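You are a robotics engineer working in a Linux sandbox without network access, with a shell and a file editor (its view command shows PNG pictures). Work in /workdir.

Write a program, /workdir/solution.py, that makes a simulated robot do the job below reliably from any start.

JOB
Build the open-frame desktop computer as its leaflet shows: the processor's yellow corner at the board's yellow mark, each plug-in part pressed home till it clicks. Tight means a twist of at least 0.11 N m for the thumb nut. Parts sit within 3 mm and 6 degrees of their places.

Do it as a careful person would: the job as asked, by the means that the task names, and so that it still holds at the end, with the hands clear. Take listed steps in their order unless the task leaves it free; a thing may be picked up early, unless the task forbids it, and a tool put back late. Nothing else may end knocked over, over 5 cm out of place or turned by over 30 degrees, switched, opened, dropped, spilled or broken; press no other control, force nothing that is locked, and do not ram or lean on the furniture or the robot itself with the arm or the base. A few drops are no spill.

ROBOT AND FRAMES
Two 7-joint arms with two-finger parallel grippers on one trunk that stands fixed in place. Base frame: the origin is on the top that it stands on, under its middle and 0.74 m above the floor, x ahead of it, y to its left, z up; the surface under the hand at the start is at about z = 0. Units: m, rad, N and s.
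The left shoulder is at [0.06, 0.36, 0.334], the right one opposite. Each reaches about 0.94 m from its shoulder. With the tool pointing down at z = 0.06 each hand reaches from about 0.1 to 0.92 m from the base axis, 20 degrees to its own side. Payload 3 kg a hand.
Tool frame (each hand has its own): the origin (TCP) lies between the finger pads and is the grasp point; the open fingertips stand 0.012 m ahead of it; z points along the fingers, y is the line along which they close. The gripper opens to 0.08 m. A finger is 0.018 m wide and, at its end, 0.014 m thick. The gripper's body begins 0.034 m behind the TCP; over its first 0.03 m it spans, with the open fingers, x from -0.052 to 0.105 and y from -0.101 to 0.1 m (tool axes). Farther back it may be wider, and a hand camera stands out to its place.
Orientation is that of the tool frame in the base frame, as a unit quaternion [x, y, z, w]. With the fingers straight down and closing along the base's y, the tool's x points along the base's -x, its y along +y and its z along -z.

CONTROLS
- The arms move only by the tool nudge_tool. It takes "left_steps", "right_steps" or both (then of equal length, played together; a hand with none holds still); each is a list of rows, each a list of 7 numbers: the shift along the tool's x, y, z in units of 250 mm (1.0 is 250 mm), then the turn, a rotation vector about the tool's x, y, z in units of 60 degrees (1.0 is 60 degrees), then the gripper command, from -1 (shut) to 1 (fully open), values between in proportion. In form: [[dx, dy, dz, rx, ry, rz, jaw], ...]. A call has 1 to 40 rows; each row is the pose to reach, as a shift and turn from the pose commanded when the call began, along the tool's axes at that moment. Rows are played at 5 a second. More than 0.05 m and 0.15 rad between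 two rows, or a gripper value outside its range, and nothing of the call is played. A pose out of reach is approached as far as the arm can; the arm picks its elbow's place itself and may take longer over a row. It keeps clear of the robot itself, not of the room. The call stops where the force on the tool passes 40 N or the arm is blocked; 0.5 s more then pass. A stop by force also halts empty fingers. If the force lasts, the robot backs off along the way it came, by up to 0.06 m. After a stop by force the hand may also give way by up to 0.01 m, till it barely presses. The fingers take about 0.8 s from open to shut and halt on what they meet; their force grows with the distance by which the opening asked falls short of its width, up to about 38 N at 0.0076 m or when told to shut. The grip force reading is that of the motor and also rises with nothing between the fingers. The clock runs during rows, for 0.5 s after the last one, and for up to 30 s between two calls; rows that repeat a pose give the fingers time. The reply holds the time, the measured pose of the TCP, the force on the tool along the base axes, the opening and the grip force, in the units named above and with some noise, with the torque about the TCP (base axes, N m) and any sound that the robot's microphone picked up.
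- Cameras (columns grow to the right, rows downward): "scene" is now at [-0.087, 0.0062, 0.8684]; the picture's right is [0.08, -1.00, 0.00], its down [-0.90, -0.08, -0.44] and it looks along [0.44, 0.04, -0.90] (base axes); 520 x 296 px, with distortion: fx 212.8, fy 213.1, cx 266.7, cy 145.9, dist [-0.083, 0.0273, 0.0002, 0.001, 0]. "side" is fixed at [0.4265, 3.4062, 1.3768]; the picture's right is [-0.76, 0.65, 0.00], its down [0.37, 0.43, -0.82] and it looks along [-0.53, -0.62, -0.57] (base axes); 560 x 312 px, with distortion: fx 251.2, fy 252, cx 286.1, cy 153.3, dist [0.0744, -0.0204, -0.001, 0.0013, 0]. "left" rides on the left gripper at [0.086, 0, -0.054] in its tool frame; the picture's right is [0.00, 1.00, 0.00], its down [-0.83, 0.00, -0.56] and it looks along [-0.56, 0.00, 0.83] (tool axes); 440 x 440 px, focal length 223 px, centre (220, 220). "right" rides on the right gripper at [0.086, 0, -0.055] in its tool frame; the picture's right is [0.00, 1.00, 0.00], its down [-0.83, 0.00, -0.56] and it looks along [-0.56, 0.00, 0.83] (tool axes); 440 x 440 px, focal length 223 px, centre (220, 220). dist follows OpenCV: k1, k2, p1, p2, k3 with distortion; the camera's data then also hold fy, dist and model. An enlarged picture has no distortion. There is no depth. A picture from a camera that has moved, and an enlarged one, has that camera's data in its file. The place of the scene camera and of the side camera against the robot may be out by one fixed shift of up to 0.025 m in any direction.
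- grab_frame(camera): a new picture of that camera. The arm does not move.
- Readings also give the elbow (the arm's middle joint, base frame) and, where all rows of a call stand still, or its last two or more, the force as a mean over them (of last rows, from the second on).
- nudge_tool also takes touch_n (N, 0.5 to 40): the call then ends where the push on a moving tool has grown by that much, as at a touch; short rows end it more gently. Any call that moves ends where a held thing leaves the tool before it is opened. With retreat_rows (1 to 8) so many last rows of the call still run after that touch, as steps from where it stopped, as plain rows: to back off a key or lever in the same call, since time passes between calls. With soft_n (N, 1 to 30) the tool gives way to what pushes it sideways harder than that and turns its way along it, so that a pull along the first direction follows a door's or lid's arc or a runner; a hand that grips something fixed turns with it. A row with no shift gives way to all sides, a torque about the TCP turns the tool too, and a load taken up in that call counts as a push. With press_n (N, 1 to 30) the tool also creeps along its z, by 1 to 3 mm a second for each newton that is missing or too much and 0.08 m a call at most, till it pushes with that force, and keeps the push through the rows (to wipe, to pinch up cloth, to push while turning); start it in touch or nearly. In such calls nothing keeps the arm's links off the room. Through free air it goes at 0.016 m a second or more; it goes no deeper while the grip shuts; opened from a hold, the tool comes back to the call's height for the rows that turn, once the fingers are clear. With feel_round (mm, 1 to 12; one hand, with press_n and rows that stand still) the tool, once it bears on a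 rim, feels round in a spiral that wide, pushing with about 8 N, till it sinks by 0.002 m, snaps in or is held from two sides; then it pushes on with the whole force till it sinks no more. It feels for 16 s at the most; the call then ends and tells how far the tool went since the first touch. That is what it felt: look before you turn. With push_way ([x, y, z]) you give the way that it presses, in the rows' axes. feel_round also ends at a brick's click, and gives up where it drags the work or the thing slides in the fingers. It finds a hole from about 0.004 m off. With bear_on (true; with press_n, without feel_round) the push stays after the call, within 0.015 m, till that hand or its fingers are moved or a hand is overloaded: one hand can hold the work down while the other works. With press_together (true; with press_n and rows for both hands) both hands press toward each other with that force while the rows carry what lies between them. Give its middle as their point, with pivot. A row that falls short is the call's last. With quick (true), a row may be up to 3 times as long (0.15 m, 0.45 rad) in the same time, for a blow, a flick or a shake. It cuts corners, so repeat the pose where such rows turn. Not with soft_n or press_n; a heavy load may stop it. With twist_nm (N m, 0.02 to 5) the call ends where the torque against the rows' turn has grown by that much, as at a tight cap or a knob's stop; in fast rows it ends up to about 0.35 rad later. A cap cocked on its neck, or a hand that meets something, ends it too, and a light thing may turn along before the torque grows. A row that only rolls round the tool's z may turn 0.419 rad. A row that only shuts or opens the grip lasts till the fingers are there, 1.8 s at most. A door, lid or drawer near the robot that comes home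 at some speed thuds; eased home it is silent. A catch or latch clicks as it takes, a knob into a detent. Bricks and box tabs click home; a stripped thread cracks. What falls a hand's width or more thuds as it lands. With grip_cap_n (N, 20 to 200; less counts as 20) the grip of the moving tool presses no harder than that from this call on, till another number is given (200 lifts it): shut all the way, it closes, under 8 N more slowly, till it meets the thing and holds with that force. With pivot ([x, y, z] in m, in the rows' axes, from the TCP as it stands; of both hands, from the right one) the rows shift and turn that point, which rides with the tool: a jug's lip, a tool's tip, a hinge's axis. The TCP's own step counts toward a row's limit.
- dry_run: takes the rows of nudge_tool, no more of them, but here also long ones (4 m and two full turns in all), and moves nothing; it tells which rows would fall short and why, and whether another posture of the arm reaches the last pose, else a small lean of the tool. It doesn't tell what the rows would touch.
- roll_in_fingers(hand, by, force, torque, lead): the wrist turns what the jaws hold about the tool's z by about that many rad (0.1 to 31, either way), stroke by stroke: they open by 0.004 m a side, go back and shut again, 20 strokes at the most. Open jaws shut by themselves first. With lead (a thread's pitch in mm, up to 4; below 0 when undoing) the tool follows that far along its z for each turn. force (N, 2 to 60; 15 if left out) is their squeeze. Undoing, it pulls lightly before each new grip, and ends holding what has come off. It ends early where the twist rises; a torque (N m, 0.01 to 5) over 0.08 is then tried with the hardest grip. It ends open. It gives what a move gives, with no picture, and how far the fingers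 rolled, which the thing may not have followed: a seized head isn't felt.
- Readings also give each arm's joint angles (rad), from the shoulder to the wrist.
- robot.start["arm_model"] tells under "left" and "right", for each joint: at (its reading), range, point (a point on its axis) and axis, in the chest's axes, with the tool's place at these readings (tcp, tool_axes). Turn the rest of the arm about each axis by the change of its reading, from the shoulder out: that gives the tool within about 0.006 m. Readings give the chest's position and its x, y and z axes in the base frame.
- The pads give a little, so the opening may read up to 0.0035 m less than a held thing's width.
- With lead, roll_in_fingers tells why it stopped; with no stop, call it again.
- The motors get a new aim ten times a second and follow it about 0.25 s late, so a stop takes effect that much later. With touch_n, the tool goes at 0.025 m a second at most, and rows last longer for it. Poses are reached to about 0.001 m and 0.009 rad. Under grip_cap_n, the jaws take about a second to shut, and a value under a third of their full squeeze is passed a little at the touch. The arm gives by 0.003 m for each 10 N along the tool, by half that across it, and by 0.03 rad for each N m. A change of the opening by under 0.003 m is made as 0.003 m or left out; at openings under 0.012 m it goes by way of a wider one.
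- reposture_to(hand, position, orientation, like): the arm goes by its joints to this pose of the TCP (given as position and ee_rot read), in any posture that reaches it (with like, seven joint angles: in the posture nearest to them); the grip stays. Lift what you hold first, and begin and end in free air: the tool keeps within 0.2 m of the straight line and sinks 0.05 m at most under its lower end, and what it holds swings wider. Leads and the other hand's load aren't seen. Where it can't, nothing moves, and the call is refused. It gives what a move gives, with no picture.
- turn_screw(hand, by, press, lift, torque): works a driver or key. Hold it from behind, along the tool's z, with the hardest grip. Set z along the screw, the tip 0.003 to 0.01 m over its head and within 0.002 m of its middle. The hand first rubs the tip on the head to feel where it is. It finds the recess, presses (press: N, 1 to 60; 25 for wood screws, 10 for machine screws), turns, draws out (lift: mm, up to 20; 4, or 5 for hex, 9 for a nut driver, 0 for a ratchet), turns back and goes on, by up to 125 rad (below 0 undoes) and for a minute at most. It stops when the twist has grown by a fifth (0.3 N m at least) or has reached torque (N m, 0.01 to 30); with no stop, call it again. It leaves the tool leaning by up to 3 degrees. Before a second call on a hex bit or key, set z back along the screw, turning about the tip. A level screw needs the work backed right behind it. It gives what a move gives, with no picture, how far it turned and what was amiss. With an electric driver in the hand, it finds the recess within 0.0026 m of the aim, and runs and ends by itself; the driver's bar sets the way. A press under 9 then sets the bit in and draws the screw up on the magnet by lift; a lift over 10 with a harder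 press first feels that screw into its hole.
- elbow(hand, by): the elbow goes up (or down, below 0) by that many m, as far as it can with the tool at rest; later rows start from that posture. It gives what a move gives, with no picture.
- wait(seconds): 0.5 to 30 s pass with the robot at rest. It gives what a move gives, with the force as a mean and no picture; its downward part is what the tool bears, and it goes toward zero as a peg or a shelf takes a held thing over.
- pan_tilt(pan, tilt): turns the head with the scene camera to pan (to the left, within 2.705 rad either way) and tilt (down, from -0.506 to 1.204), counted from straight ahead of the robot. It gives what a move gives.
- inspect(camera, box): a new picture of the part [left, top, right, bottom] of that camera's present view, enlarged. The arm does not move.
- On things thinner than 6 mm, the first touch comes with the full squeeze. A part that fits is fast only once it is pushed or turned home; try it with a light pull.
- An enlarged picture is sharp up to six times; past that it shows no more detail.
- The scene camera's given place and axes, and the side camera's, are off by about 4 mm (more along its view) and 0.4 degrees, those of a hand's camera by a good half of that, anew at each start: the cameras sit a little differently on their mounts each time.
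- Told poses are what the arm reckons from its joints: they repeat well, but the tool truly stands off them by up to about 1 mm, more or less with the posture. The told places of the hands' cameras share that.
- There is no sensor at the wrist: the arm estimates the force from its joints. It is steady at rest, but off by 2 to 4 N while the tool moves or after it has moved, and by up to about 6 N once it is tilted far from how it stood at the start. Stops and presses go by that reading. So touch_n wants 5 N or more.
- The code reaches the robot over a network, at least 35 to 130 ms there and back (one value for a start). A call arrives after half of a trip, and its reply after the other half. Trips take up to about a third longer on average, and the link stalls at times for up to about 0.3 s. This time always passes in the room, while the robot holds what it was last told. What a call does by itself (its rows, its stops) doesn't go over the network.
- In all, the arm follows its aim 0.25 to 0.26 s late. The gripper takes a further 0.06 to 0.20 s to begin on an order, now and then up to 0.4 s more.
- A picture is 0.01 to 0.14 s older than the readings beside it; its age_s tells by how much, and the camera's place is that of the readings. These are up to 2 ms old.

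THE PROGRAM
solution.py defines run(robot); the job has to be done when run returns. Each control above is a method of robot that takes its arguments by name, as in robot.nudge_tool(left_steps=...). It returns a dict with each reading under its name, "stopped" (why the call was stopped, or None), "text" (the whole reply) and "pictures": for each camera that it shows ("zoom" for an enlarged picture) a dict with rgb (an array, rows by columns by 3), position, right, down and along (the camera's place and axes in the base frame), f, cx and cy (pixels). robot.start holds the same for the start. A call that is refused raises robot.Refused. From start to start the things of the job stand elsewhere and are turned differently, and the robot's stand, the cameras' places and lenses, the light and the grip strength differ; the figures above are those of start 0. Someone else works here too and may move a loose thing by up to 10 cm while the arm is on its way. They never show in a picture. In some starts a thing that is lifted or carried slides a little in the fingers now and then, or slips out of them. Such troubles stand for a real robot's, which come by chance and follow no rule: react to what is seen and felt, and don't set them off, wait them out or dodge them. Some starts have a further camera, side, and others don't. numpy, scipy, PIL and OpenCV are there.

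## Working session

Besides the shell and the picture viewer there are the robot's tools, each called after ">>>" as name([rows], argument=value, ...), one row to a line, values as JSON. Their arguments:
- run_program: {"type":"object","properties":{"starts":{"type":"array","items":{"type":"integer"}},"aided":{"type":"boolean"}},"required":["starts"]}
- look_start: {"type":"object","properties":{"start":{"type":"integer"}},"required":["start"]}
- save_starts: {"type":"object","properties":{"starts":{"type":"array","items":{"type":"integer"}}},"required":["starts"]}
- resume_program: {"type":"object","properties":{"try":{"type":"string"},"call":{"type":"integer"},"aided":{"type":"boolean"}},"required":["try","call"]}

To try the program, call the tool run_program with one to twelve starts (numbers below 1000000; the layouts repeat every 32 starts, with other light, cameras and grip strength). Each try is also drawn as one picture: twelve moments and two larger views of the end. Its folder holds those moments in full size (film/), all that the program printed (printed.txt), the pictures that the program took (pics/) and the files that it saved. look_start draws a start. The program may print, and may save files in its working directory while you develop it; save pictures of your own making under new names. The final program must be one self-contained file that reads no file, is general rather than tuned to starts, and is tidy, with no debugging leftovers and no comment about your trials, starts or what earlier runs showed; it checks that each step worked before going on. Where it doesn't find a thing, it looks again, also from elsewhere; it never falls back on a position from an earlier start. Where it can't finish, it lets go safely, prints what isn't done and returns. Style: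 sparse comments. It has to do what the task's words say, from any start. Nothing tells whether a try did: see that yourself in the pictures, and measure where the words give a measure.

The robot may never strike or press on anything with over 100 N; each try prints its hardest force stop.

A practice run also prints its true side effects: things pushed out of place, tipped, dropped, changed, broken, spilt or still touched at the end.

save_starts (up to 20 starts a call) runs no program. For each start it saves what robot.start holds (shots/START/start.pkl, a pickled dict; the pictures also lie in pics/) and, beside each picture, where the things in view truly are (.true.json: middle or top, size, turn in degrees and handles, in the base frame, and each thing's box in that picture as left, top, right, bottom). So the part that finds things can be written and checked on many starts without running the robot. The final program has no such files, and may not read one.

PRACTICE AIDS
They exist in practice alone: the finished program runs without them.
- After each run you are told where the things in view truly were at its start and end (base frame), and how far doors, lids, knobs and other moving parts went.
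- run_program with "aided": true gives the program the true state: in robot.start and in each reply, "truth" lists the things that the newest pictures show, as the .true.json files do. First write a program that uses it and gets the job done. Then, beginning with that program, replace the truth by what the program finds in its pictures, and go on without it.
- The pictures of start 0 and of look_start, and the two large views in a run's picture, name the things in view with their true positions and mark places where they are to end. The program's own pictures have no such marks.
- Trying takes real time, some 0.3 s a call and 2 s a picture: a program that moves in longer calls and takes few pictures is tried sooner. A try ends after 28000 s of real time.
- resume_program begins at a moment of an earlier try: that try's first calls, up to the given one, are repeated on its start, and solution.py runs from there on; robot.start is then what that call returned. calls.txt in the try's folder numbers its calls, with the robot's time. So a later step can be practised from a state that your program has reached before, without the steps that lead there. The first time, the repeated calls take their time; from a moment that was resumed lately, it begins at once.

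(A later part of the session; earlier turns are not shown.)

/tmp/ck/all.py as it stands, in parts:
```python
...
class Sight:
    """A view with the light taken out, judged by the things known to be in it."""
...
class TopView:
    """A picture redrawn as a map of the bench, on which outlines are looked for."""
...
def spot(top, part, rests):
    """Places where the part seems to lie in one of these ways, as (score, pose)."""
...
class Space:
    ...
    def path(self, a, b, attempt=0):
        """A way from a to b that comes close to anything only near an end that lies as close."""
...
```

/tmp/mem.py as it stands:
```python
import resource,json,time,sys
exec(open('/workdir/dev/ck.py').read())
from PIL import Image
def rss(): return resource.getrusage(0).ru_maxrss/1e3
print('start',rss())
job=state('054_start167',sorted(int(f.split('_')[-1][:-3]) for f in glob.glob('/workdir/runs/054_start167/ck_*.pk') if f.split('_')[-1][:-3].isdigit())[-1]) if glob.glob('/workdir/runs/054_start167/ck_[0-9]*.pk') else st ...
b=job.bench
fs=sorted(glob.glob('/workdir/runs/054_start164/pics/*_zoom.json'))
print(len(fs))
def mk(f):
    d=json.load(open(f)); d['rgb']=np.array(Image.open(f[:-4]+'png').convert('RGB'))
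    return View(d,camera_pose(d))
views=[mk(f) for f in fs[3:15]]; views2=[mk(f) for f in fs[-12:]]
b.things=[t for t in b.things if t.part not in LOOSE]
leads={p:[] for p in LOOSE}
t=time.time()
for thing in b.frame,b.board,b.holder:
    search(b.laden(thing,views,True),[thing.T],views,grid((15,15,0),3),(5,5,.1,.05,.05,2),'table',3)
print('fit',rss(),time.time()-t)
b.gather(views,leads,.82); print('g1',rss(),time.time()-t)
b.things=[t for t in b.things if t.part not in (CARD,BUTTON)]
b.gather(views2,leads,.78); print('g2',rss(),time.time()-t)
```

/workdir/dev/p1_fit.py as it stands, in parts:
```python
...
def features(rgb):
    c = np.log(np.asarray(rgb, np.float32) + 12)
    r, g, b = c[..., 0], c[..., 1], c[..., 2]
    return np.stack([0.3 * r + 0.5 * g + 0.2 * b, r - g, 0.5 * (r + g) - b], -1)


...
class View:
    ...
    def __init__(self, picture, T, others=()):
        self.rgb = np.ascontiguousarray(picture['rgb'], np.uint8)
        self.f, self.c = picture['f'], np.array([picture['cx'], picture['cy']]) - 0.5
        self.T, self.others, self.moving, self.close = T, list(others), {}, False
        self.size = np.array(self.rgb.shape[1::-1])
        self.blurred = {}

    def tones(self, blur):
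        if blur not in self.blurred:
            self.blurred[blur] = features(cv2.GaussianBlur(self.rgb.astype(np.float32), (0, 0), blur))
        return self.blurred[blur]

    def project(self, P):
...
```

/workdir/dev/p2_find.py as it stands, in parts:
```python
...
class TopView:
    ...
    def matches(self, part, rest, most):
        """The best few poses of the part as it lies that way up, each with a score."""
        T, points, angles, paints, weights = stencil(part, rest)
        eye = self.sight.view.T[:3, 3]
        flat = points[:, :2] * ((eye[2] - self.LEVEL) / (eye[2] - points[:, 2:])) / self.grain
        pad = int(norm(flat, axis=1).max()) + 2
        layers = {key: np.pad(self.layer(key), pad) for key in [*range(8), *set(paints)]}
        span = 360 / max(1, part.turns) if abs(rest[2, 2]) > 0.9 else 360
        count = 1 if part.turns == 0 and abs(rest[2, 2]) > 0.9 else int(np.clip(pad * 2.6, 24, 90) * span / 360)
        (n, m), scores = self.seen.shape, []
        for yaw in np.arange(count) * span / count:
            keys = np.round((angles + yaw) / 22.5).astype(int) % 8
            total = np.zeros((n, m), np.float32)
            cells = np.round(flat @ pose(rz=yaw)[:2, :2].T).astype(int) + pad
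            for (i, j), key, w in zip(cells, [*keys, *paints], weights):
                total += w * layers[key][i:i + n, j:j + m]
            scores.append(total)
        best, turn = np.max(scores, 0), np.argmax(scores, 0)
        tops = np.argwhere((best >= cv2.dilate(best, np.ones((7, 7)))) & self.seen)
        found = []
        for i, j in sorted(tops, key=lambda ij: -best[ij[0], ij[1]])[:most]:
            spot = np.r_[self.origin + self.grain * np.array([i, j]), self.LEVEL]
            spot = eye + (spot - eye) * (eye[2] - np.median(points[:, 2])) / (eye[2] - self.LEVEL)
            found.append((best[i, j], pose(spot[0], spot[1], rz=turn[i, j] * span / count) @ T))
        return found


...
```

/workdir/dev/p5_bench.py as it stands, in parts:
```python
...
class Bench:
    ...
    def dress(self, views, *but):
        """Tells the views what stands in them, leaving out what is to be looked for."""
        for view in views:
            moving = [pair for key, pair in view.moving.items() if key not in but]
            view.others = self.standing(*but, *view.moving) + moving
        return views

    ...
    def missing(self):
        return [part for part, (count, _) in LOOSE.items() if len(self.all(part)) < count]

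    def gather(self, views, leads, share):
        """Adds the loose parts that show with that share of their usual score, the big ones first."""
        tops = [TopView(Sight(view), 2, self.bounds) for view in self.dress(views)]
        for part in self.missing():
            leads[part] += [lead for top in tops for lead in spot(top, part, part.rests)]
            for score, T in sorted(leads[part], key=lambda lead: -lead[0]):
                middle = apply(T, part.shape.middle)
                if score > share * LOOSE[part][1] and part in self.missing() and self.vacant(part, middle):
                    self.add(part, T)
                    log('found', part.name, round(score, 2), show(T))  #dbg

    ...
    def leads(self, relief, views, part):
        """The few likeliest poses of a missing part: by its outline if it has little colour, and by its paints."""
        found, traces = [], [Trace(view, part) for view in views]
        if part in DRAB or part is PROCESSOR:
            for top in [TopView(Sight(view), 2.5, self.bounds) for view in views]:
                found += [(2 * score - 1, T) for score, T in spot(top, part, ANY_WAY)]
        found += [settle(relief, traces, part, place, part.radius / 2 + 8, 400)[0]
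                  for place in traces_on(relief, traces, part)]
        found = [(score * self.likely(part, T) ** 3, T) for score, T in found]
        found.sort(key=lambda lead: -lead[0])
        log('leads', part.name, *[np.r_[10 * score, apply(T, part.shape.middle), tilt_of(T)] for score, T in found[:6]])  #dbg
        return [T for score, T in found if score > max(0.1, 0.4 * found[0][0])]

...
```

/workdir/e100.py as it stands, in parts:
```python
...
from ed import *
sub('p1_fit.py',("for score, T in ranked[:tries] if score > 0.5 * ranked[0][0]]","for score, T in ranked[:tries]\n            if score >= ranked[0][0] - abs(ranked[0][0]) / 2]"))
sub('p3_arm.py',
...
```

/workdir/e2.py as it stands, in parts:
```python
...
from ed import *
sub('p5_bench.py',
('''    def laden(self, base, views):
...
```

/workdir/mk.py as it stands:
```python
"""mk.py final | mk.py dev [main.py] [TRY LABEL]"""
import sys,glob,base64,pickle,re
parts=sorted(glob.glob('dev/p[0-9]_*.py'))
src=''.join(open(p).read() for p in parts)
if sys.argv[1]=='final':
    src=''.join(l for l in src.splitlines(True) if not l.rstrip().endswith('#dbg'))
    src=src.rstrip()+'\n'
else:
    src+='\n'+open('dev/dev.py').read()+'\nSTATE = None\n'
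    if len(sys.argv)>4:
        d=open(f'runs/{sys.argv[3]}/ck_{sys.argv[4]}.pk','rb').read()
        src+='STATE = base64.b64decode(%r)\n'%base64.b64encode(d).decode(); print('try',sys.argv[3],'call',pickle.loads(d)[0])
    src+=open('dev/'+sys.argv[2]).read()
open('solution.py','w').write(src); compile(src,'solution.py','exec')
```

```bash
cd /workdir; cat > /tmp/e.py <<'E'
import sys; sys.path.insert(0,'dev'); from ed import *
sub('p1_fit.py',("""        self.blurred = {}

    def tones(self, blur):
        if blur not in self.blurred:
            self.blurred[blur] = features(cv2.GaussianBlur(self.rgb.astype(np.float32), (0, 0), blur))
        return self.blurred[blur]
""","""
    @functools.lru_cache(16)
    def tones(self, blur):
        return features(cv2.GaussianBlur(self.rgb.astype(np.float32), (0, 0), blur))
"""))
sub('p5_bench.py',("""        tops = [TopView(Sight(view), 2, self.bounds) for view in self.dress(views)]
        for part in self.missing():
            leads[part] += [lead for top in tops for lead in spot(top, part, part.rests)]
""","""        for view in self.dress(views):
            top = TopView(Sight(view), 2, self.bounds)
            for part in self.missing():
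                leads[part] += spot(top, part, part.rests)
        for part in self.missing():
"""),("""            for top in [TopView(Sight(view), 2.5, self.bounds) for view in views]:
""","""            for top in (TopView(Sight(view), 2.5, self.bounds) for view in views):
"""))
E
python3 /tmp/e.py; grep -n blurred dev/*.py; OMP_NUM_THREADS=1 python3 /tmp/mem.py 2>&1 | grep -v '^found'
```

```text
start 96.848
35
fit 170.612 3.2312517166137695
g1 420.216 23.49681305885315
g2 420.216 34.105523109436035
```

```bash
cd /workdir; cat > /tmp/e.py <<'E'
import sys; sys.path.insert(0,'dev'); from ed import *
sub('p2_find.py',("""        (n, m), scores = self.seen.shape, []
        for yaw in np.arange(count) * span / count:
""","""        n, m = self.seen.shape
        best, turn = np.full((n, m), -9, np.float32), np.zeros((n, m))
        for yaw in np.arange(count) * span / count:
"""),("""            scores.append(total)
        best, turn = np.max(scores, 0), np.argmax(scores, 0)
""","""            turn[total > best] = yaw
            best = np.maximum(best, total)
"""),("rz=turn[i, j] * span / count)","rz=turn[i, j])"))
E
OMP_NUM_THREADS=1 python3 /tmp/mem.py > /tmp/a.txt 2>&1; python3 /tmp/e.py;  OMP_NUM_THREADS=1 python3 /tmp/mem.py > /tmp/b.txt 2>&1; diff /tmp/a.txt /tmp/b.txt; wc -l /tmp/a.txt
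```

```text
1c1
< start 96.964
---
> start 96.604
3c3
< fit 169.26 3.2677013874053955
---
> fit 170.536 3.189626693725586
18c18
< g1 422.404 22.34528875350952
---
> g1 298.656 22.121685028076172
22c22
< g2 422.404 32.60260844230652
---
> g2 298.656 32.489506244659424
22 /tmp/a.txt
```

```bash
cd /workdir; python3 mk.py final; python3 unused.py | grep -v 'unused local'; awk 'length>120' solution.py; grep -n "log(\|dump(\|checkpoint\|traceback\|show(" solution.py; cat dev/p2_parts.py dev/p3_arm.py | grep -v '#dbg'
```

```text
unused global run
86:    c = np.log(np.asarray(rgb, np.float32) + 12)
421:        return np.clip(np.minimum(2 * np.log(tones[..., 3] / 1.7), 3 - 0.5 * paint_distance(tones, paint)), -1, 1)
# ---------------------------------------------------------------- the parts
# Each has its origin under its middle, with x to the right, y to the rear and z up as the leaflet draws it.

SIGNS = list(itertools.product((-1, 1), (-1, 1)))
UPRIGHT, UPSIDE_DOWN = [pose()], [pose(rx=180)]
ON_X, ON_Y = [pose(ry=90), pose(ry=-90)], [pose(rx=90), pose(rx=-90)]
ANY_WAY = UPRIGHT + UPSIDE_DOWN + ON_X + ON_Y
FLIPS, QUARTERS = [pose(rx=180), pose(ry=180), pose(rz=180)], [pose(rz=90), pose(rz=180), pose(rz=270)]
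STUDS = [(76 * x, 76 * y) for x, y in SIGNS]
BOARD_ON_STAND, BOARD_ON_FRAME = 23.0, 29.0


class Part:
    """`body`: the box to grip; `turns`: its symmetry about z (0 if round); `rests`: how it is laid out;
    `rivals`: turns about the body's middle that leave it looking nearly the same."""

    def __init__(self, name, solids, body=None, turns=1, rests=UPRIGHT, rivals=(), step=1.5):
        self.name, self.shape, self.turns = name, Shape(solids, step), turns
        self.body = None if body is None else np.reshape(body, (3, 2)).astype(float)
        self.rests = list(rests)
        self.rivals = [pose(*self.body.mean(1)) @ turn @ pose(*-self.body.mean(1)) for turn in rivals]
        self.radius = self.shape.radius

    def balls(self, T):
        """Balls that cover the part at pose T."""
        counts = np.ceil(self.shape.half / 14).astype(int)
        cell = self.shape.half / counts
        middles = list(itertools.product(*((2 * np.arange(n) + 1 - n) * c for n, c in zip(counts, cell))))
        return np.c_[apply(T, self.shape.middle + middles), np.full(len(middles), norm(cell))]


def overturned(part):
    return pose(*part.shape.middle, rx=180) @ pose(*-part.shape.middle)


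def block(x, y, a, b, z0, z1, paint, **more):
    return box(x - a, x + a, y - b, y + b, z0, z1, paint, **more)


def socket(x, y, a, b, top, wall, paint, foot=0.0):
    return [block(x, y, a, b, foot, top, paint), block(x, y, a - wall, b - wall, top, top + 0.02, 'mouth')]


def ring(r, height, paint):
    return [lathe(0, 0, [(r - 0.5, 0), (r, 0.5), (r, height - 0.5), (r - 0.5, height)], paint, 32, crease=50),
            disc(0, 0, 2.8, height + 0.03, 'mouth', 20, weight=0.4), disc(0, 0, 2.8, -0.01, 'mouth', 20, weight=0.4)]


def corner_mark(x, y, z):
    return prism([(x, y), (x + 12, y), (x, y + 12)], z, z + 0.05, 'yellow')


def board_solids():
    solids = [block(0, 0, 85, 85, -3, 0, 'pcb'), box(-85, -60.3, -51.2, 56, -0.5, 30, 'steel', bevel=0.6),
              block(-14, -47, 43, 10.7, 0, 3, 'black'), block(-10, 12, 23.75, 23.75, 0, 3, 'black'),
              block(-10, 12, 17.1, 17.1, 0, 3.05, 'gold'), corner_mark(-41.35, -19.33, 0)]
    solids += [disc(x, y, 5.5, 0.03, 'gold') for x, y in STUDS]
    for row in [(-36, 73, 13.4, 3.7, 7, 1.6, 'black'), (4, 73, 9.15, 5.4, 12, 1.8, 'steel'),
                (35, 4, 3.5, 66, 7.4, 1.55, 'black'), (56, 4, 3.5, 66, 7.4, 1.55, 'black'),
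                (77, 4, 6.5, 27, 12, 1.85, 'cream'), (76, -46, 5.35, 7.9, 9, 1.6, 'black'),
                (-11, -71, 45, 3.9, 11.5, 2.1, 'cream')]:
        solids += socket(*row)
    for a, b in SIGNS:
        solids += [block(-10 + 22.85 * a, 12 + 18.05 * b, 1.45, 6.25, 3, 5.9, 'steel'),
                   block(-10 + 18.05 * a, 12 + 22.85 * b, 6.25, 1.45, 3, 5.9, 'steel'),
                   block(-14 + 38.2 * a, -47 + 12.15 * b, 6.1, 0.85, 0, 7.3, 'black')]
    for a in (-1, 1):
        solids += [block(-14 + 43.05 * a, -47, 1.25, 13, 0, 7.3, 'black'),
                   lathe(-10, 12 + 36.5 * a, [(1.8, 0), (1.8, 17), (0.8, 19)], 'gold', 12)]
    for y in range(-12, 44, 11):
        solids += [block(-52.4, y, 3.25, 3.25, 0, 6, 'frame'), lathe(-45, y, [(2.5, 0), (2.5, 5.7)], 'steel', 12)]
    return solids


def holder_solids():
    solids = [prism(rounded(-115, 115, -117.5, 117.5, 6), 0, 8, 'rack')]
    for x, y, a, b, top in [(-88, 35, 6.5, 68.5, 15), (-50, 35, 6.5, 68.5, 15), (-5, 60, 8.8, 29.3, 18),
                            (85, 73, 15.4, 6, 14), (85, 25, 11.4, 7.5, 18), (0, -97.3, 59.5, 3.4, 19.5)]:
        solids.append(block(x, y, a, b, 8, top, 'rack'))
    return solids + socket(35, -12, 8, 10.4, 15.5, 5.2, 'rack', 8) + socket(-20, -85, 47.5, 6.7, 17, 5.4, 'rack', 8)


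LEAFLET = Part('leaflet', [block(0, 148.5, 210, 148.5, -2, 0, 'white').moved(pose(rx=63))], step=6)
MAT = Part('mat', [box(-620, 630, -900, 0, -2, 0, 'table')], step=6)
FOOTING = Part('robot', [
    lathe(0, 0, [(54, 0), (54, 20), (44, 70)], 'frame'), box(-80, 68, -30, 30, 60, 135, 'black')] + [
    solid.moved(pose(60, y)) for y in (-360, 360) for solid in (
        prism([(14, -96), (14, 96), (-140, -74), (-140, 74)], 0, 16, 'white'),
        Solid([(*p, z) for x, r, z in ((0, 74, 0), (0, 74, 30), (0, 57, 140), (-90, 66, 0), (-90, 60, 95))
               for p in circle(x, 0, r)], 'white'),
        lathe(0, 0, [(58, 140), (58, 333)], 'white'))], step=5)
FRAME = Part('frame', [prism(rounded(-107.1, 107.1, -107.1, 107.1, 11.6), 1.6, 11.9, 'frame'),
                       box(-100.4, 100.4, -105.3, -97.4, 12, 12.2, 'stripe')]
             + [lathe(x, y, [(2.1, 12), (2.1, 36.7), (1.05, 38.2)], 'white', 16) for x, y in STUDS], step=2)
STUD = Part('stud', [lathe(0, 0, [(2.1, 0), (2.1, 7.7), (1.05, 9.2)], 'white')], step=0.5)
HOLDER = Part('card holder', holder_solids(), step=2.5)
PAD = Part('processor block', [block(0, 0, 16, 26, 0, 14, 'white', bevel=0.6)], (-16, 16, -26, 26, 0, 14), rivals=FLIPS)
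REST = Part('board rest', [block(0, 0, 60, 60, 0, 20, 'white', weight=0.01)])
BOARD = Part('main board', board_solids(), (-85, -60.3, -51.2, 56, 7, 30))
SPACER = Part('spacer', ring(6, 14, 'gold'), (-6, 6, -6, 6, 0, 14), 0, step=0.7)
NUT = Part('thumb nut', ring(7.95, 10, 'red'), (-8, 8, -8, 8, 0, 10), 0, step=0.7)
DRIVE = Part('drive', [block(0, 0, 40, 9.9, 0, 2.1, 'black'), block(0, 0, 40, 9.8, 2.1, 9, 'teal')]
             + [block(0, 4.5 * k, 40, 0.78, 9, 12.8, 'teal') for k in range(-2, 3)],
             (-40, 40, -10, 10, 0, 12.8), 2)
PROCESSOR = Part('processor', [block(0, 0, 20, 20, 0, 1.4, 'pcb'), block(0, 0, 19.9, 19.9, -0.02, 0, 'green', weight=0),
                               block(0, 0, 16.5, 16.5, 1.4, 4.5, 'steel', bevel=0.35), corner_mark(-15, -15, 4.5)],
                 (-16.5, 16.5, -16.5, 16.5, 1.4, 4.5), rivals=QUARTERS, step=1)
STICK = Part('boot stick', [block(0, 0, 6, 2.3, 0, 10, 'steel'), block(0, 0, 9, 4, 9.5, 41.8, 'yellow', bevel=1.2)],
             (-9, 9, -4, 4, 11, 42), 2, rivals=FLIPS[:1], step=1)
WIRELESS = Part('wireless card', [block(0, 0, 10.5, 0.8, 0, 4, 'gold'), block(0, 0, 10.5, 0.8, 4, 32, 'green'),
                                  box(-9.4, 9.4, -3.1, -0.8, 9, 28, 'steel')],
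                (-10.4, 10.4, -3.2, 0.8, 8, 32), rivals=FLIPS, step=1)
SINK = Part('heat sink', [block(3.06 * k, 0, 0.55, 28, 11, 34, 'fins', weight=1.0 if abs(k) == 9 else 0.25)
                          for k in range(-9, 10)]
            + [block(0, 0, 28, 28, 7.9, 11, 'fins'), block(0, 0, 27.9, 27.9, 7.85, 7.9, 'steel', weight=0),
               block(0, 0, 17.7, 17.7, 0, 4.4, 'orange'), block(0, 0, 8, 42.5, 4.4, 7.4, 'steel')]
            + [disc(0, y, 2.75, z, 'mouth', 16) for y in (-36.5, 36.5) for z in (4.39, 7.43)]
            + [lathe(23.5 * a, 23.5 * b, [(1.4, 34), (1.4, 39), (1, 40)], 'steel', 12) for a, b in SIGNS],
            (-28, 28, -28, 28, 8, 34), 2)
FAN = Part('fan', [block(0, 0, 28, 28, 0, 14, 'orange'), disc(0, 0, 25.8, 14.03, 'black', 48),
                   disc(0, 0, 25.8, -0.01, 'black', 48), block(0, 0, 26, 1.5, -0.1, 0, 'orange'),
                   block(0, 0, 1.5, 26, -0.1, 0, 'orange')]
           + [disc(23.5 * a, 23.5 * b, 2.1, z, 'mouth', 12) for a, b in SIGNS for z in (14.03, -0.01)],
           (-28, 28, -28, 28, 0, 14), 4)
MEMORY = Part('memory module', [block(0, 0, 0.7, 63, 0, 4, 'gold'), block(0, 0, 0.7, 63, 4, 7, 'pcb'),
                                block(0, 0, 3, 66.5, 6.3, 33.8, 'red'), box(-3.25, 3.25, 29.8, 62.3, 27, 34, 'white')],
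              (-3, 3, -66, 66, 7, 33.7), rivals=FLIPS)
POWER = Part('power module', [block(0, 0, 3.4, 24, 0, 11, 'black'),
                              block(0, 0, 4.5, 25, 10.5, 40, 'purple', bevel=0.6)],
             (-4.5, 4.5, -25, 25, 11, 40), 2, rivals=FLIPS[:1])
BUTTON = Part('power button', [block(0, 0, 2.45, 5, 0, 8, 'black'), block(0, 0, 7.9, 7.9, 7.9, 24, 'white', bevel=0.8),
                               lathe(0, 0, [(5.4, 24), (5.4, 25.5)], 'green')],
              (-8, 8, -8, 8, 8, 24), 2, ON_X[:1] + ON_Y[:1], ANY_WAY[1:] + [T @ pose(rz=90) for T in ANY_WAY], 0.8)
CARD = Part('graphics card', [box(-58, 92, -0.8, 1.8, 9, 66, 'black'), block(0, 0, 42, 0.8, 4.2, 9, 'black'),
                              box(-42, -31.1, -0.8, 0.8, 0, 4.2, 'gold'), box(-28.9, 42, -0.8, 0.8, 0, 4.2, 'gold'),
                              box(-54, 90, -17, -0.8, 11, 65.5, 'blue', bevel=0.8),
                              box(-59.3, -58, -17, 1.8, 9, 70, 'steel')],
            (-54, 90, -17, 1.8, 9, 66), 1, ON_Y[:1])

DRAB = CARD, SINK, BUTTON, PAD  # their colours tell little
IN_HOLDER = [(MEMORY, pose(-88, 35, 9)), (MEMORY, pose(-50, 35, 9)), (POWER, pose(-5, 60, 9)),
             (STICK, pose(85, 25, 9)), (WIRELESS, pose(85, 73, 9))]
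STOCKED = Part('card holder', HOLDER.shape.solids + [s.moved(T) for part, T in IN_HOLDER for s in part.shape.solids],
               step=2.5)


# ---------------------------------------------------------------- arm postures and paths

MOUNT = pose(86.0, 0, -54.5) @ pose(ry=-34.1) @ pose(rz=90)
SHOULDERS = np.array([(60.0, 360.0), (60.0, -360.0)])
ELBOW_PLAY = 25  # the robot may set its elbow this far from where it was asked to
HAND_BALLS = np.array([(0, y, -68, 38) for y in (-68, -23, 23, 68)]
                      + [(82, 0, -66, 33), (45, 0, -88, 22), (-38, 0, -63, 26)]
                      + [(0, y, -9, 21) for y in (-48, -16, 16, 48)], float)


def hand_down(x, y, z, yaw=0.0, lean=0.0):
    """Fingers down, the camera toward the robot at yaw 0; a lean of 34 has the camera look straight down."""
    return pose(x, y, z, rz=yaw) @ pose(ry=180 + lean)


def beads(a, b, radius):
    n = int(norm(np.subtract(b, a)) / radius) + 2
    return np.c_[np.linspace(a, b, n), np.full(n, radius)]


STAND = np.vstack([beads((5, 0, 120), (-160, 0, 830), 22), beads((-80, 0, 100), (42, 0, 100), 35),
                   [(0, 0, 30, 54), (-120, 0, 890, 75)]]
                  + [np.r_[beads((x, y, 110), (x, y, 260), 78), beads((x - 5, y, 35), (x - 80, y, 35), 80)]
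                     for x, y in SHOULDERS])


class Chain:
    """One arm's kinematics, with balls that cover its links."""

    def __init__(self, model, chest):
        self.at, self.limits = np.array(model['at']), np.array(model['range'])
        self.points = P = apply(chest, 1000 * np.array(model['point']))
        self.axes = A = unit(np.array(model['axis']))
        tool = pose(*(1000 * np.array(model['tcp'])))
        tool[:3, :3] = Rotation.from_matrix(np.array(model['tool_axes']).T).as_matrix()
        self.tool = chest @ tool
        self.K = np.array([np.cross(np.eye(3), a) for a in A])
        fore = A[4] * np.sign(A[4] @ (P[4] - P[3]))
        balls = [(0, P[0] + s * A[1], 62) for s in (-55, 55)]
        balls += [(2, P[0] + t * (P[2] - P[0]), 60) for t in (0.3, 0.55, 0.8)]
        balls += [(2, P[3] + s * A[3], 62) for s in (-55, 55)]
        balls += [(4, P[4] - d * fore, 60) for d in (320, 250, 190)]
        balls += [(4, P[4] - d * fore + s * A[5], r) for d, r in ((125, 42), (62, 46), (0, 52)) for s in (-55, 55)]
        balls += [(6, apply(self.tool, (0, 0, -d)), 48) for d in (250, 187, 125)]
        balls += [(6, apply(self.tool, b[:3]), b[3]) for b in HAND_BALLS]
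        self.link, self.middles, self.radii = (np.array(column) for column in zip(*balls))

    def links(self, Q):
        d = (np.atleast_2d(Q) - self.at)[..., None, None]
        L = np.tile(np.eye(4), (len(d), 7, 1, 1))
        L[..., :3, :3] += np.sin(d) * self.K + (1 - np.cos(d)) * (self.K @ self.K)
        L[..., :3, 3] = self.points - (L[..., :3, :3] @ self.points[..., None])[..., 0]
        for i in range(1, 7):
            L[:, i] = L[:, i - 1] @ L[:, i]
        return L

    def tools(self, Q):
        return self.links(Q)[:, 6] @ self.tool

    def balls(self, Q, load=()):
        load = np.reshape(load, (-1, 4))
        L = self.links(Q)[:, np.r_[self.link, np.full(len(load), 6)]]
        middles = np.vstack([self.middles, apply(self.tool, load[:, :3])])
        return (L[..., :3, :3] @ middles[..., None])[..., 0] + L[..., :3, 3], np.r_[self.radii, load[:, 3]]

    def solve(self, T, Q, swing=None, rounds=45):
        """Joint angles for T from each seed in Q; `swing` asks for the elbow that far out of the upright plane."""
        Q = np.array(Q, float)
        swing = np.full(len(Q), np.nan) if swing is None else swing
        side = unit(np.cross((0, 0, 1), T[:3, 3] - 200 * T[:3, 2] - self.points[0]))
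        for i in range(rounds + 1):
            L = self.links(Q)
            F = L[:, 6] @ self.tool
            a = (L[..., :3, :3] @ self.axes[..., None])[..., 0]
            p = (L[..., :3, :3] @ self.points[..., None])[..., 0] + L[..., :3, 3]
            error = np.c_[(T[:3, 3] - F[:, :3, 3]) / 300,
                          Rotation.from_matrix(T[:3, :3] @ F[:, :3, :3].transpose(0, 2, 1)).as_rotvec()]
            if i == rounds:
                return Q, norm(error, axis=1) < 1.5e-3
            asked = np.isfinite(swing) * (0.4 if i < rounds - 10 else 0.0)
            row = (np.cross(a, p[:, 3:4] - p) @ side) * (np.arange(7) < 3) / 300 * asked[:, None]
            J = np.concatenate([np.cross(a, F[:, None, :3, 3] - p) / 300, a, row[..., None]], 2)
            error = np.c_[error, asked * (np.nan_to_num(swing) - (p[:, 3] - self.points[0]) @ side) / 300]
            for _ in range(2):
                step = np.linalg.solve(J @ J.transpose(0, 2, 1) + 2e-4 * np.eye(7), J @ error[..., None])[..., 0]
                stuck = ((Q <= self.limits[:, 0] + 0.03) & (step < 0)) | ((Q >= self.limits[:, 1] - 0.03) & (step > 0))
                if not stuck.any():
                    break
                J = J * ~stuck[..., None]
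            step *= np.minimum(1, 0.4 / (norm(step, axis=1, keepdims=True) + 1e-9))
            Q = np.clip(Q + step, self.limits[:, 0] + 0.03, self.limits[:, 1] - 0.03)

    def postures(self, T, q, spare=0):
        way = T[:3, 3] - 200 * T[:3, 2] - self.points[0]
        heading = np.arctan2(way[1], way[0]) * self.axes[0, 2]
        seeds = [(s, heading, 0.25, 0, 2.3, 0, 0.9, roll) for s in (0, -90, 90, -190, 190)
                 for roll in (-2.6, -0.8, 1.0)]
        loose = np.vstack([q, np.random.default_rng(spare).uniform(*self.limits.T, (spare, 7))])
        seeds = np.vstack([seeds, np.c_[np.full(len(loose), np.nan), loose]])
        Q, solved = self.solve(T, seeds[:, 1:], seeds[:, 0])
        mirrored = Q[solved & (np.abs(Q[:, 2]) > 1.6)] * (1, -1, 1, 1, 1, 1, 1)
        if len(mirrored):
            mirrored[:, [0, 2]] -= np.pi * np.sign(mirrored[:, [0, 2]])
            Q, solved = (np.concatenate(pair) for pair in zip((Q, solved), self.solve(T, mirrored, rounds=6)))
        return Q[solved]

    def strain(self, Q):
        margin = np.minimum(Q - self.limits[:, 0], self.limits[:, 1] - Q)
        wanted = np.array([0.3, 0.3, 0.3, 0.14, 0.3, 0.3, 0.3])
        elbow = self.balls(Q)[0][:, 5:7, 2].mean(1)
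        flipped = np.clip(np.abs(Q[:, 4]) - 0.6, 0, 1.2) * np.clip(1.5 - Q[:, 5] / 0.6, 0, 2)
        return (3 * (np.maximum(0, 1 - margin / wanted) ** 2).sum(1) + 0.35 * np.abs(Q[:, [2, 4]]).sum(1)
                + np.maximum(0, 560 - elbow) / 200 + 2 * flipped)

    def line(self, q, T, splits=4):
        """Joint angles that take the tool from q straight to T, if there are such."""
        (end,), (solved,) = self.solve(T, [q], rounds=20)
        start, middle = self.tools([q, (q + end) / 2])
        half = start @ twist(untwist(inv(start) @ T) / 2)
        if solved and near(middle, half, 4, 3):
            return [end]
        first = splits and self.line(q, half, splits - 1)
        second = first and self.line(first[-1], T, splits - 1)
        return first + second if second else None


def box_distance(P, T, half):
    d = np.abs(apply(inv(T), P)) - half
    return norm(np.maximum(d, 0), axis=-1) + np.minimum(d.max(-1), 0)


def ball_distance(P, balls):
    square = (P * P).sum(-1)[..., None] + (balls[:, :3] ** 2).sum(1) - 2 * P @ balls[:, :3].T
    return (np.sqrt(np.maximum(square, 0)) - balls[:, 3]).min(-1)


class Space:
    """What an arm has to keep off: the room's boxes, the things' boxes, the robot's stand and the other arm."""

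    def __init__(self, chain, room, things, other, load=()):
        self.chain, self.room, self.things, self.load = chain, room, things, load
        self.balls = np.vstack([STAND, np.reshape(other, (-1, 4))])

    def clearances(self, Q, in_transit=True):
        """How far the arm keeps off the robot, the room and the things."""
        B, r = self.chain.balls(Q, self.load)
        P, r = B[:, 2:], r[2:]
        hand = len(self.chain.radii) - len(HAND_BALLS) - 2
        own = ball_distance(P[:, 5:], self.balls) - r[5:] - 20 * (np.arange(5, len(r)) < hand + 7)
        far = ball_distance(P[:, :5], self.balls[np.abs(self.balls[:, 1] - self.chain.points[0, 1]) > 1]) - r[:5]
        upper = norm(P[:, hand - 3:, None] - B[:, None, :5], axis=-1).min(2) - 60 - r[hand - 3:]
        wrist = norm(P[:, 8:hand, None] - B[:, None, :3], axis=-1).min(2) - 90 - r[8:hand]
        free = np.min([box_distance(P, *b) for b in self.room], 0) - r - ELBOW_PLAY * (np.arange(len(r)) < 8)
        low = np.min([P[..., 2]] + [box_distance(P, *b) for b in self.things], 0) - r
        if not in_transit:
            own, free, low = own[:, :hand - 5], free[:, :hand + 7], low[:, :hand]
        return np.c_[np.hstack([own, far, upper, wrist]).min(1), free.min(1), low.min(1)]

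    def clearance(self, Q, in_transit=True):
        return self.clearances(Q, in_transit).min(1)

    def path(self, a, b, attempt=0):
        """A way from a to b that comes close to anything only near an end that lies as close."""
        ends, rng = np.array([a, b]), np.random.default_rng(attempt)
        slack = self.clearances(ends) - 2

        def clear_part(start, end):
            line = np.linspace(start, end, int(np.abs(end - start).max() / 0.03) + 2)
            margin = (slack + (24 - 11 * attempt) * norm(line[:, None] - ends, axis=-1)[..., None]).min(1)
            clear = (self.clearances(line) > np.minimum(margin, 18)).all(1)
            return line[:np.argmin(np.r_[clear, False])], clear.all()

        if clear_part(a, b)[1]:
            return [a, b]
        trees, (low, high) = [[(a, None)], [(b, None)]], self.chain.limits.T
        low = np.fmin(low + (0.45, 0.58, 0.7, 0.5, 0.2, 0.2, 0.1), ends.min(0))
        high = np.fmax(high - (0.45, 0.5, 0.7, 0.1, 0.2, 0.5, 0.1), ends.max(0))
        for k in range(900):
            middle = a + rng.uniform() * (b - a)
            aim = np.clip(middle + rng.normal(size=7) * min(1.2, 0.15 + k / 150), low, high)
            tips = []
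            for tree in (trees if k % 2 else trees[::-1]):
                node = min(tree, key=lambda n: norm(n[0] - aim))
                line, whole = clear_part(node[0], aim)
                if not whole and len(line) < 6:
                    break
                aim = aim if whole else line[-3]
                tree.append((aim, node))
                tips.append(tree[-1])
            if len(tips) == 2 and whole:
                halves = [[], []]
                for half, node in zip(halves, tips if k % 2 else tips[::-1]):
                    while node:
                        half.append(node[0])
                        node = node[1]
                return shortened(halves[0][::-1] + halves[1][1:], lambda start, end: clear_part(start, end)[1])
        return None


def shortened(path, passable):
    for _ in range(2):
        points = [q for a, b in zip(path, path[1:]) for q in np.linspace(a, b, 4)[:-1]] + [path[-1]]
        path, i = [points[0]], 0
        while i < len(points) - 1:
            i = next((j for j in range(len(points) - 1, i + 1, -1) if passable(points[i], points[j])), i + 1)
            path.append(points[i])
        path = path[::-1]
    return path
```

```bash
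cd /workdir; cat dev/p4_hand.py | grep -v '#dbg'
```

```text
# ---------------------------------------------------------------- one arm with its hand and camera

# Stretches of a pad's outline: both ends and the way out of the pad.
PAD_EDGES = np.array([((8.8, 2.5, 9.3), (8.8, 8, 9.3), (0, 0, 1)), ((8.8, 9.5, 7.5), (8.8, 9.5, -3), (0, 1, 0)),
                      ((-8, 2.5, -6.2), (-8, 7, -6.2), (0, 0, -1)), ((-0.6, 8.1, -6.2), (-6.6, 8.1, -6.2), (0, 1, 0))])


@functools.lru_cache(None)
def hand_shape(opening):
    camera, stalk = [(93, -49), (71, -62), (85, -85), (108, -70)], [(20, -88), (25, -102), (75, -66), (82, -80)]
    solids = [box(-21, 21, -101, 101, -125, -34, 'finger'), box(-52, -20, -17, 17, -82, -45, 'finger')]
    solids += [Solid([(x, y, z) for x, z in side for y in (-16, 16)], 'finger') for side in (camera, stalk)]
    outline = [(9, 0, 12), (9, 14, 12), (9, 0, -5), (10.5, 25, -22), (10.5, 25, -34), (10.5, 11, -34)]
    solids += [Solid([(a * x, side * (opening / 2 + y), z) for x, y, z in outline for a in (-1, 1)], 'finger')
               for side in (-1, 1)]
    return Shape(solids, step=4)


@functools.lru_cache(None)
def finger_shape(opening):
    return Shape(hand_shape(opening).solids[-2:], step=4)


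def clearance(shape, T, things):
    """How far the shape at pose T keeps off these (shape, pose) pairs, counted up to 6 mm."""
    least, back = 6.0, inv(T)
    middles = apply(back, [S[:3, :3] @ other.middle + S[:3, 3] for other, S in things])
    for apart, (other, S) in zip(shape.distance(middles), things):
        if apart < other.radius + least:
            corners = apply(inv(S) @ T, shape.points)
            low, high = corners.min(0) - least, corners.max(0) + least
            if (low < other.middle + other.half).all() and (high > other.middle - other.half).all():
                edges = apply(back @ S, other.edges[:, other.edges[2] > low[2]].T)
                least = min(least, other.distance(corners).min(), shape.distance(edges).min(initial=least))
    return least


def camera_pose(picture):
    T = pose(*(1000 * np.array(picture['position'])))
    T[:3, :3] = Rotation.from_matrix(np.c_[picture['right'], picture['down'], picture['along']]).as_matrix()
    return T


def pad_shift(view, tool, opening):
    """How far the dark finger pads seem to stand off their place, in the tool's axes, and how well they showed."""
    ends = np.array([(edge + np.outer((1, 1, 0), (0, opening / 2, 0))) * (1, side, 1)
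                     for edge in PAD_EDGES for side in (-1, 1)])
    a, b, out = (view.project(apply(tool, P)) for P in (ends[:, 0], ends[:, 1], ends[:, 0] + ends[:, 2]))
    across = unit(b - a) @ np.array([[0.0, 1.0], [-1.0, 0.0]])
    across = (across * np.sign((across * (out - a)).sum(1, keepdims=True)))[:, None]
    points, best = np.linspace(ends[:, 0], ends[:, 1], 8), np.zeros(3)
    for span, grain, step in (10, 0.8, 3.0), (1.6, 0.2, 1.2), (0.4, 0.05, 1.0):
        shifts = best + grid((span, span, 1.4 * span), grain) @ MOUNT[:3, :3].T
        uv = view.project(apply(tool, points[:, :, None] + shifts))
        inner, outer = (view.sample(uv + k * step * across, 0.7 * step)[..., 0] for k in (-1, 1))
        rise = (np.exp(outer) - np.exp(inner)).mean(0)
        if step > 2:
            scores = (np.clip(outer - inner, -0.4, 0.6) - 0.3 * inner).mean((0, 1))
        else:
            scores = (rise / (np.abs(rise).max(1, keepdims=True) + 2)).mean(0)
        best = shifts[scores.argmax()]
    return best, scores.max()


def hand_looking(eye, target, yaw=0.0):
    along = unit(np.subtract(target, eye))
    right = unit(np.cross(pose(rz=yaw)[:3, 0], along))
    T = pose(*eye)
    T[:3, :3] = np.c_[right, np.cross(along, right), along]
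    return T @ inv(MOUNT)


class Arm:
    """`T` is the tool's measured pose, `aim` its commanded one, `camera` the camera's true pose on the tool."""

    def __init__(self, robot, side, bench):
        self.robot, self.side, self.bench = robot, side, bench
        self.chain = Chain(robot.start['arm_model'][side], pose(*(1000 * np.array(robot.start['chest position']))))
        self.home = hand_down(260, self.chain.points[0, 1], 480)
        self.jaw, self.other, self.attitude = 80.0, None, self.home
        self.read(robot.start)
        self.aim = self.T
        self.camera = inv(self.T) @ camera_pose(robot.start['pictures'][side])

    def read(self, reply):
        def value(name):
            return np.array(reply[f'{self.side}_{name}'], float)
        self.T = pose(*(1000 * value('position')))
        self.T[:3, :3] = Rotation.from_quat(value('ee_rot')).as_matrix()
        self.q, self.width = value('joint angles'), 1000 * float(value('grip_width'))
        self.force, self.moment, self.squeeze = value('contact_force'), value('moment'), float(value('finger_force'))
        self.stopped, self.text = reply['stopped'], reply['text']
        heard = ' '.join(line for line in self.text.split('\n') if line.startswith('heard'))
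        self.bench.clicks += heard.count('snap') - heard.count('pop')
        if 'pop' in heard:
            self.bench.popped = self.T[:3, 3]

    @property
    def balked(self):
        """The last move fell short, and not for a light touch."""
        return any(words in self.text for words in ('out of reach', 'was blocked', 'passed its limit'))

    @property
    def held(self):
        return next((thing for thing in self.bench.things if thing.on is self), None)

    def play(self, rows, **options):
        """Runs through rows of (pose, opening); tells whether it got to the end."""
        steps = [[*(untwist(inv(self.aim) @ T) / np.repeat([250, 60], 3)).tolist(), float(jaw) / 40 - 1]
                 for T, jaw in rows]
        self.read(self.robot.nudge_tool(**{self.side + '_steps': steps}, **options))
        poses, self.jaw = [self.aim] + [T for T, _ in rows], rows[-1][1]
        arrived = not self.stopped and 'out of reach' not in self.text
        if "row's line" in self.text:
            line = [a @ twist(k * untwist(inv(a) @ b)) for a, b in zip(poses, poses[1:]) for k in np.linspace(0, 1, 30)]
            self.aim = min(line, key=lambda T: norm((T - self.T) * (60, 60, 60, 1)))
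        else:
            self.aim = poses[-1] if arrived and 'press_n' not in options else self.T
        self.check_hold()
        return arrived

    def check_hold(self, least=0.7):
        """The fingers let go of whatever else they have shut on, once the part has left them."""
        if self.held and self.jaw == 0 and (self.width < least or 'left the tool' in self.text):
            if self.width > 0.7:
                self.open_to(loosened(self.width))
            raise Lost

    def rows(self, a, b, step=25.0):
        d = untwist(inv(a) @ b)
        n = int(max(norm(d[:3]) / step, norm(d[3:]) / 6)) + 1
        return [(a @ twist(d * (k + 1) / n), self.jaw) for k in range(n)]

    def move(self, *goals, step=25.0, **options):
        rows = [row for a, b in zip((self.aim, *goals), goals) for row in self.rows(a, b, step)]
        return all(self.play(rows[i:i + 40], **options) for i in range(0, len(rows), 40))

    def open_to(self, opening):
        self.play([(self.aim, min(opening, 80.0))])

    @property
    def grip(self):
        return Grip(inv(self.held.local), self.width + 1)

    @property
    def load(self):
        return self.held.part.balls(self.held.local) if self.held else ()

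    def space(self, other=None, hands=True):
        """With the other arm at the joint angles `other`; its hand counts only with `hands`."""
        P, r = self.other.chain.balls(self.other.q if other is None else other, self.other.load)
        count = None if hands else len(self.chain.radii) - len(HAND_BALLS) - 1
        return Space(self.chain, self.bench.room, self.bench.boxes(), np.c_[P[0], r][:count], self.load)

    def posture(self, T, space, in_transit=True, thorough=True):
        """The least awkward joint angles for T, with their cost."""
        best = np.inf, None
        for spare in (0, 60, 300) if thorough else (0,):
            Q = self.chain.postures(T, self.q, spare)
            if len(Q):
                free = space.clearance(Q, in_transit)
                cramped = np.maximum(0, 30 - free) / 15 + np.maximum(0, 15 - free) / 1.5
                cost = self.chain.strain(Q) + cramped + 0.1 * np.abs(Q - self.q).max(1)
                cost[free < 0] = np.inf
                best = min(best, (cost.min(), Q[cost.argmin()]), key=lambda pair: pair[0])
            if best[0] < 3:
                break
        return best

    def go(self, T, q=None):
        """A planned move through free air."""
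        space = self.space()
        q = self.posture(T, space)[1] if q is None else q
        if q is None:
            return False
        for attempt in range(3):
            self.rise(40 * attempt)
            path = space.path(self.q, q, attempt)
            if path and self.follow(path, T):
                return True
            if path and self.stopped == 'leant':
                break
        return False

    def reposture(self, T, q):
        self.read(self.robot.reposture_to(hand=self.side, position=(T[:3, 3] / 1000).tolist(), like=q.tolist(),
                                          orientation=Rotation.from_matrix(T[:3, :3]).as_quat().tolist()))

    def swing(self, q, T=None, splits=3):
        """One move by the joints, in shorter steps if the robot won't take it at once; tells whether it got there."""
        goal, start, self.stopped = self.chain.tools(q)[0] if T is None else T, (self.T, self.q), None
        try:
            self.reposture(goal, q)
        except self.robot.Refused:
            if splits and np.abs(q - self.q).max() > 0.15 and self.swing((self.q + q) / 2, None, splits - 1):
                return self.swing(q, T, splits - 1)
            needed = self.held or T is not None
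            return needed and not self.stopped and near(goal, self.T, 80, 30) and self.move(goal, touch_n=14)
        if self.stopped and 'leant on' in self.text:
            with contextlib.suppress(self.robot.Refused):
                self.reposture(*start)
            self.stopped = 'leant'
        self.aim = self.T if self.stopped else goal
        self.check_hold()
        return not self.stopped

    def follow(self, path, T):
        stops = [q for a, b in zip(path, path[1:])
                 for q in np.linspace(a, b, int(np.abs(b - a)[:6].max() / 1.2) + 2)[1:]]
        return all(self.swing(q) or not self.stopped for q in stops[:-1]) and self.swing(stops[-1], T)

    def lifted(self, T, q, space, least=0.0, way=(0, 0, 1)):
        """The first pose on the way up from T that is clear of all things, with its joint angles."""
        best = -np.inf, T, q
        for height in np.arange(least, least + 141, 10):
            above = shifted(T, *(height * np.array(way)))
            (q,), (solved,) = self.chain.solve(above, [q], rounds=12)
            free = space.clearance(q)[0] - height / 40
            if solved and free > best[0]:
                best = free, above, q
            if not solved or free + height / 40 > 20:
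                break
        return best

    def glide(self, *goals):
        """Short straight moves through free air that keep the arm's posture."""
        for T in goals:
            path = self.chain.line(self.q, T)
            if not (path and self.follow([self.q, *path], T)):
                return False
        return True

    def rise(self, least=0.0):
        outward = unit(min(self.aim[:2, 3] - SHOULDERS, key=norm))
        for way in (0, 0, 1), (*(0.7 * outward), 0.7):
            free, above, _ = self.lifted(self.aim, self.q, self.space(), least, way)
            if gap(above, self.aim)[0] > 1:
                self.glide(above)
            if free > 0:
                break

    def park(self):
        places = [shifted(self.home, x, 0, z) for x, z in ((0, 0), (90, 20), (170, -60))]
        if gap(self.T, self.home)[0] > 20 and not any(self.go(T) for T in places):
            raise Trouble(f'the {self.side} arm found no way back')

    def look(self, zoom=1.0, at=None):
        middle = np.array([220.0, 220.0])
        if at is not None:
            P = apply(inv(self.T @ MOUNT), at)
            middle = np.clip(middle + 223 * P[:2] / max(P[2], 1), 220 / zoom, 440 - 220 / zoom)
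        frame = np.clip(np.r_[middle - 220 / zoom, middle + 220 / zoom], 0, 440)
        self.read(self.robot.wait(seconds=0.5))
        self.check_hold()
        picture = self.robot.inspect(camera=self.side, box=frame.tolist())['pictures']['zoom']
        view = View(picture, self.T @ self.camera)
        for arm in self, self.other:
            view.moving[arm] = (finger_shape if arm is self else hand_shape)(round(arm.width)), arm.T
            if arm.held:
                view.moving[arm.held] = arm.held.part.shape, arm.held.T
        return view

    def calibrate(self):
        """Finds where the camera truly sits from a picture of the fingers."""
        self.open_to(50)
        found = []
        for lean in 0, -12, 10, -25:
            if self.go(self.home @ pose(ry=lean)):
                shift, score = pad_shift(self.look(2.1, apply(self.T, (4, 0, 2))), self.T, self.width)
                found += [shift] * int(score > 0.6)
                agreed = [other for other in found if norm(other - shift) < 0.6]
                if len(agreed) > 1:
                    self.camera = shifted(self.camera, *-np.mean(agreed, 0))
                    return
        raise Trouble(f'the {self.side} camera does not show the fingers well enough')

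    def frame_on(self, points, margin):
        """A picture that just takes in these points."""
        P = apply(inv(self.T @ MOUNT), points)
        uv = P[:, :2] / np.maximum(P[:, 2:], 20)
        low, high = np.maximum(uv.min(0), -0.98), np.minimum(uv.max(0), 0.98)
        half = (high - low).max() / 2 + margin / np.median(P[:, 2])
        view = self.look(np.clip(0.98 / half, 1, 6), apply(self.T @ MOUNT, 100 * np.r_[(low + high) / 2, 1]))
        view.close = True
        return view
```

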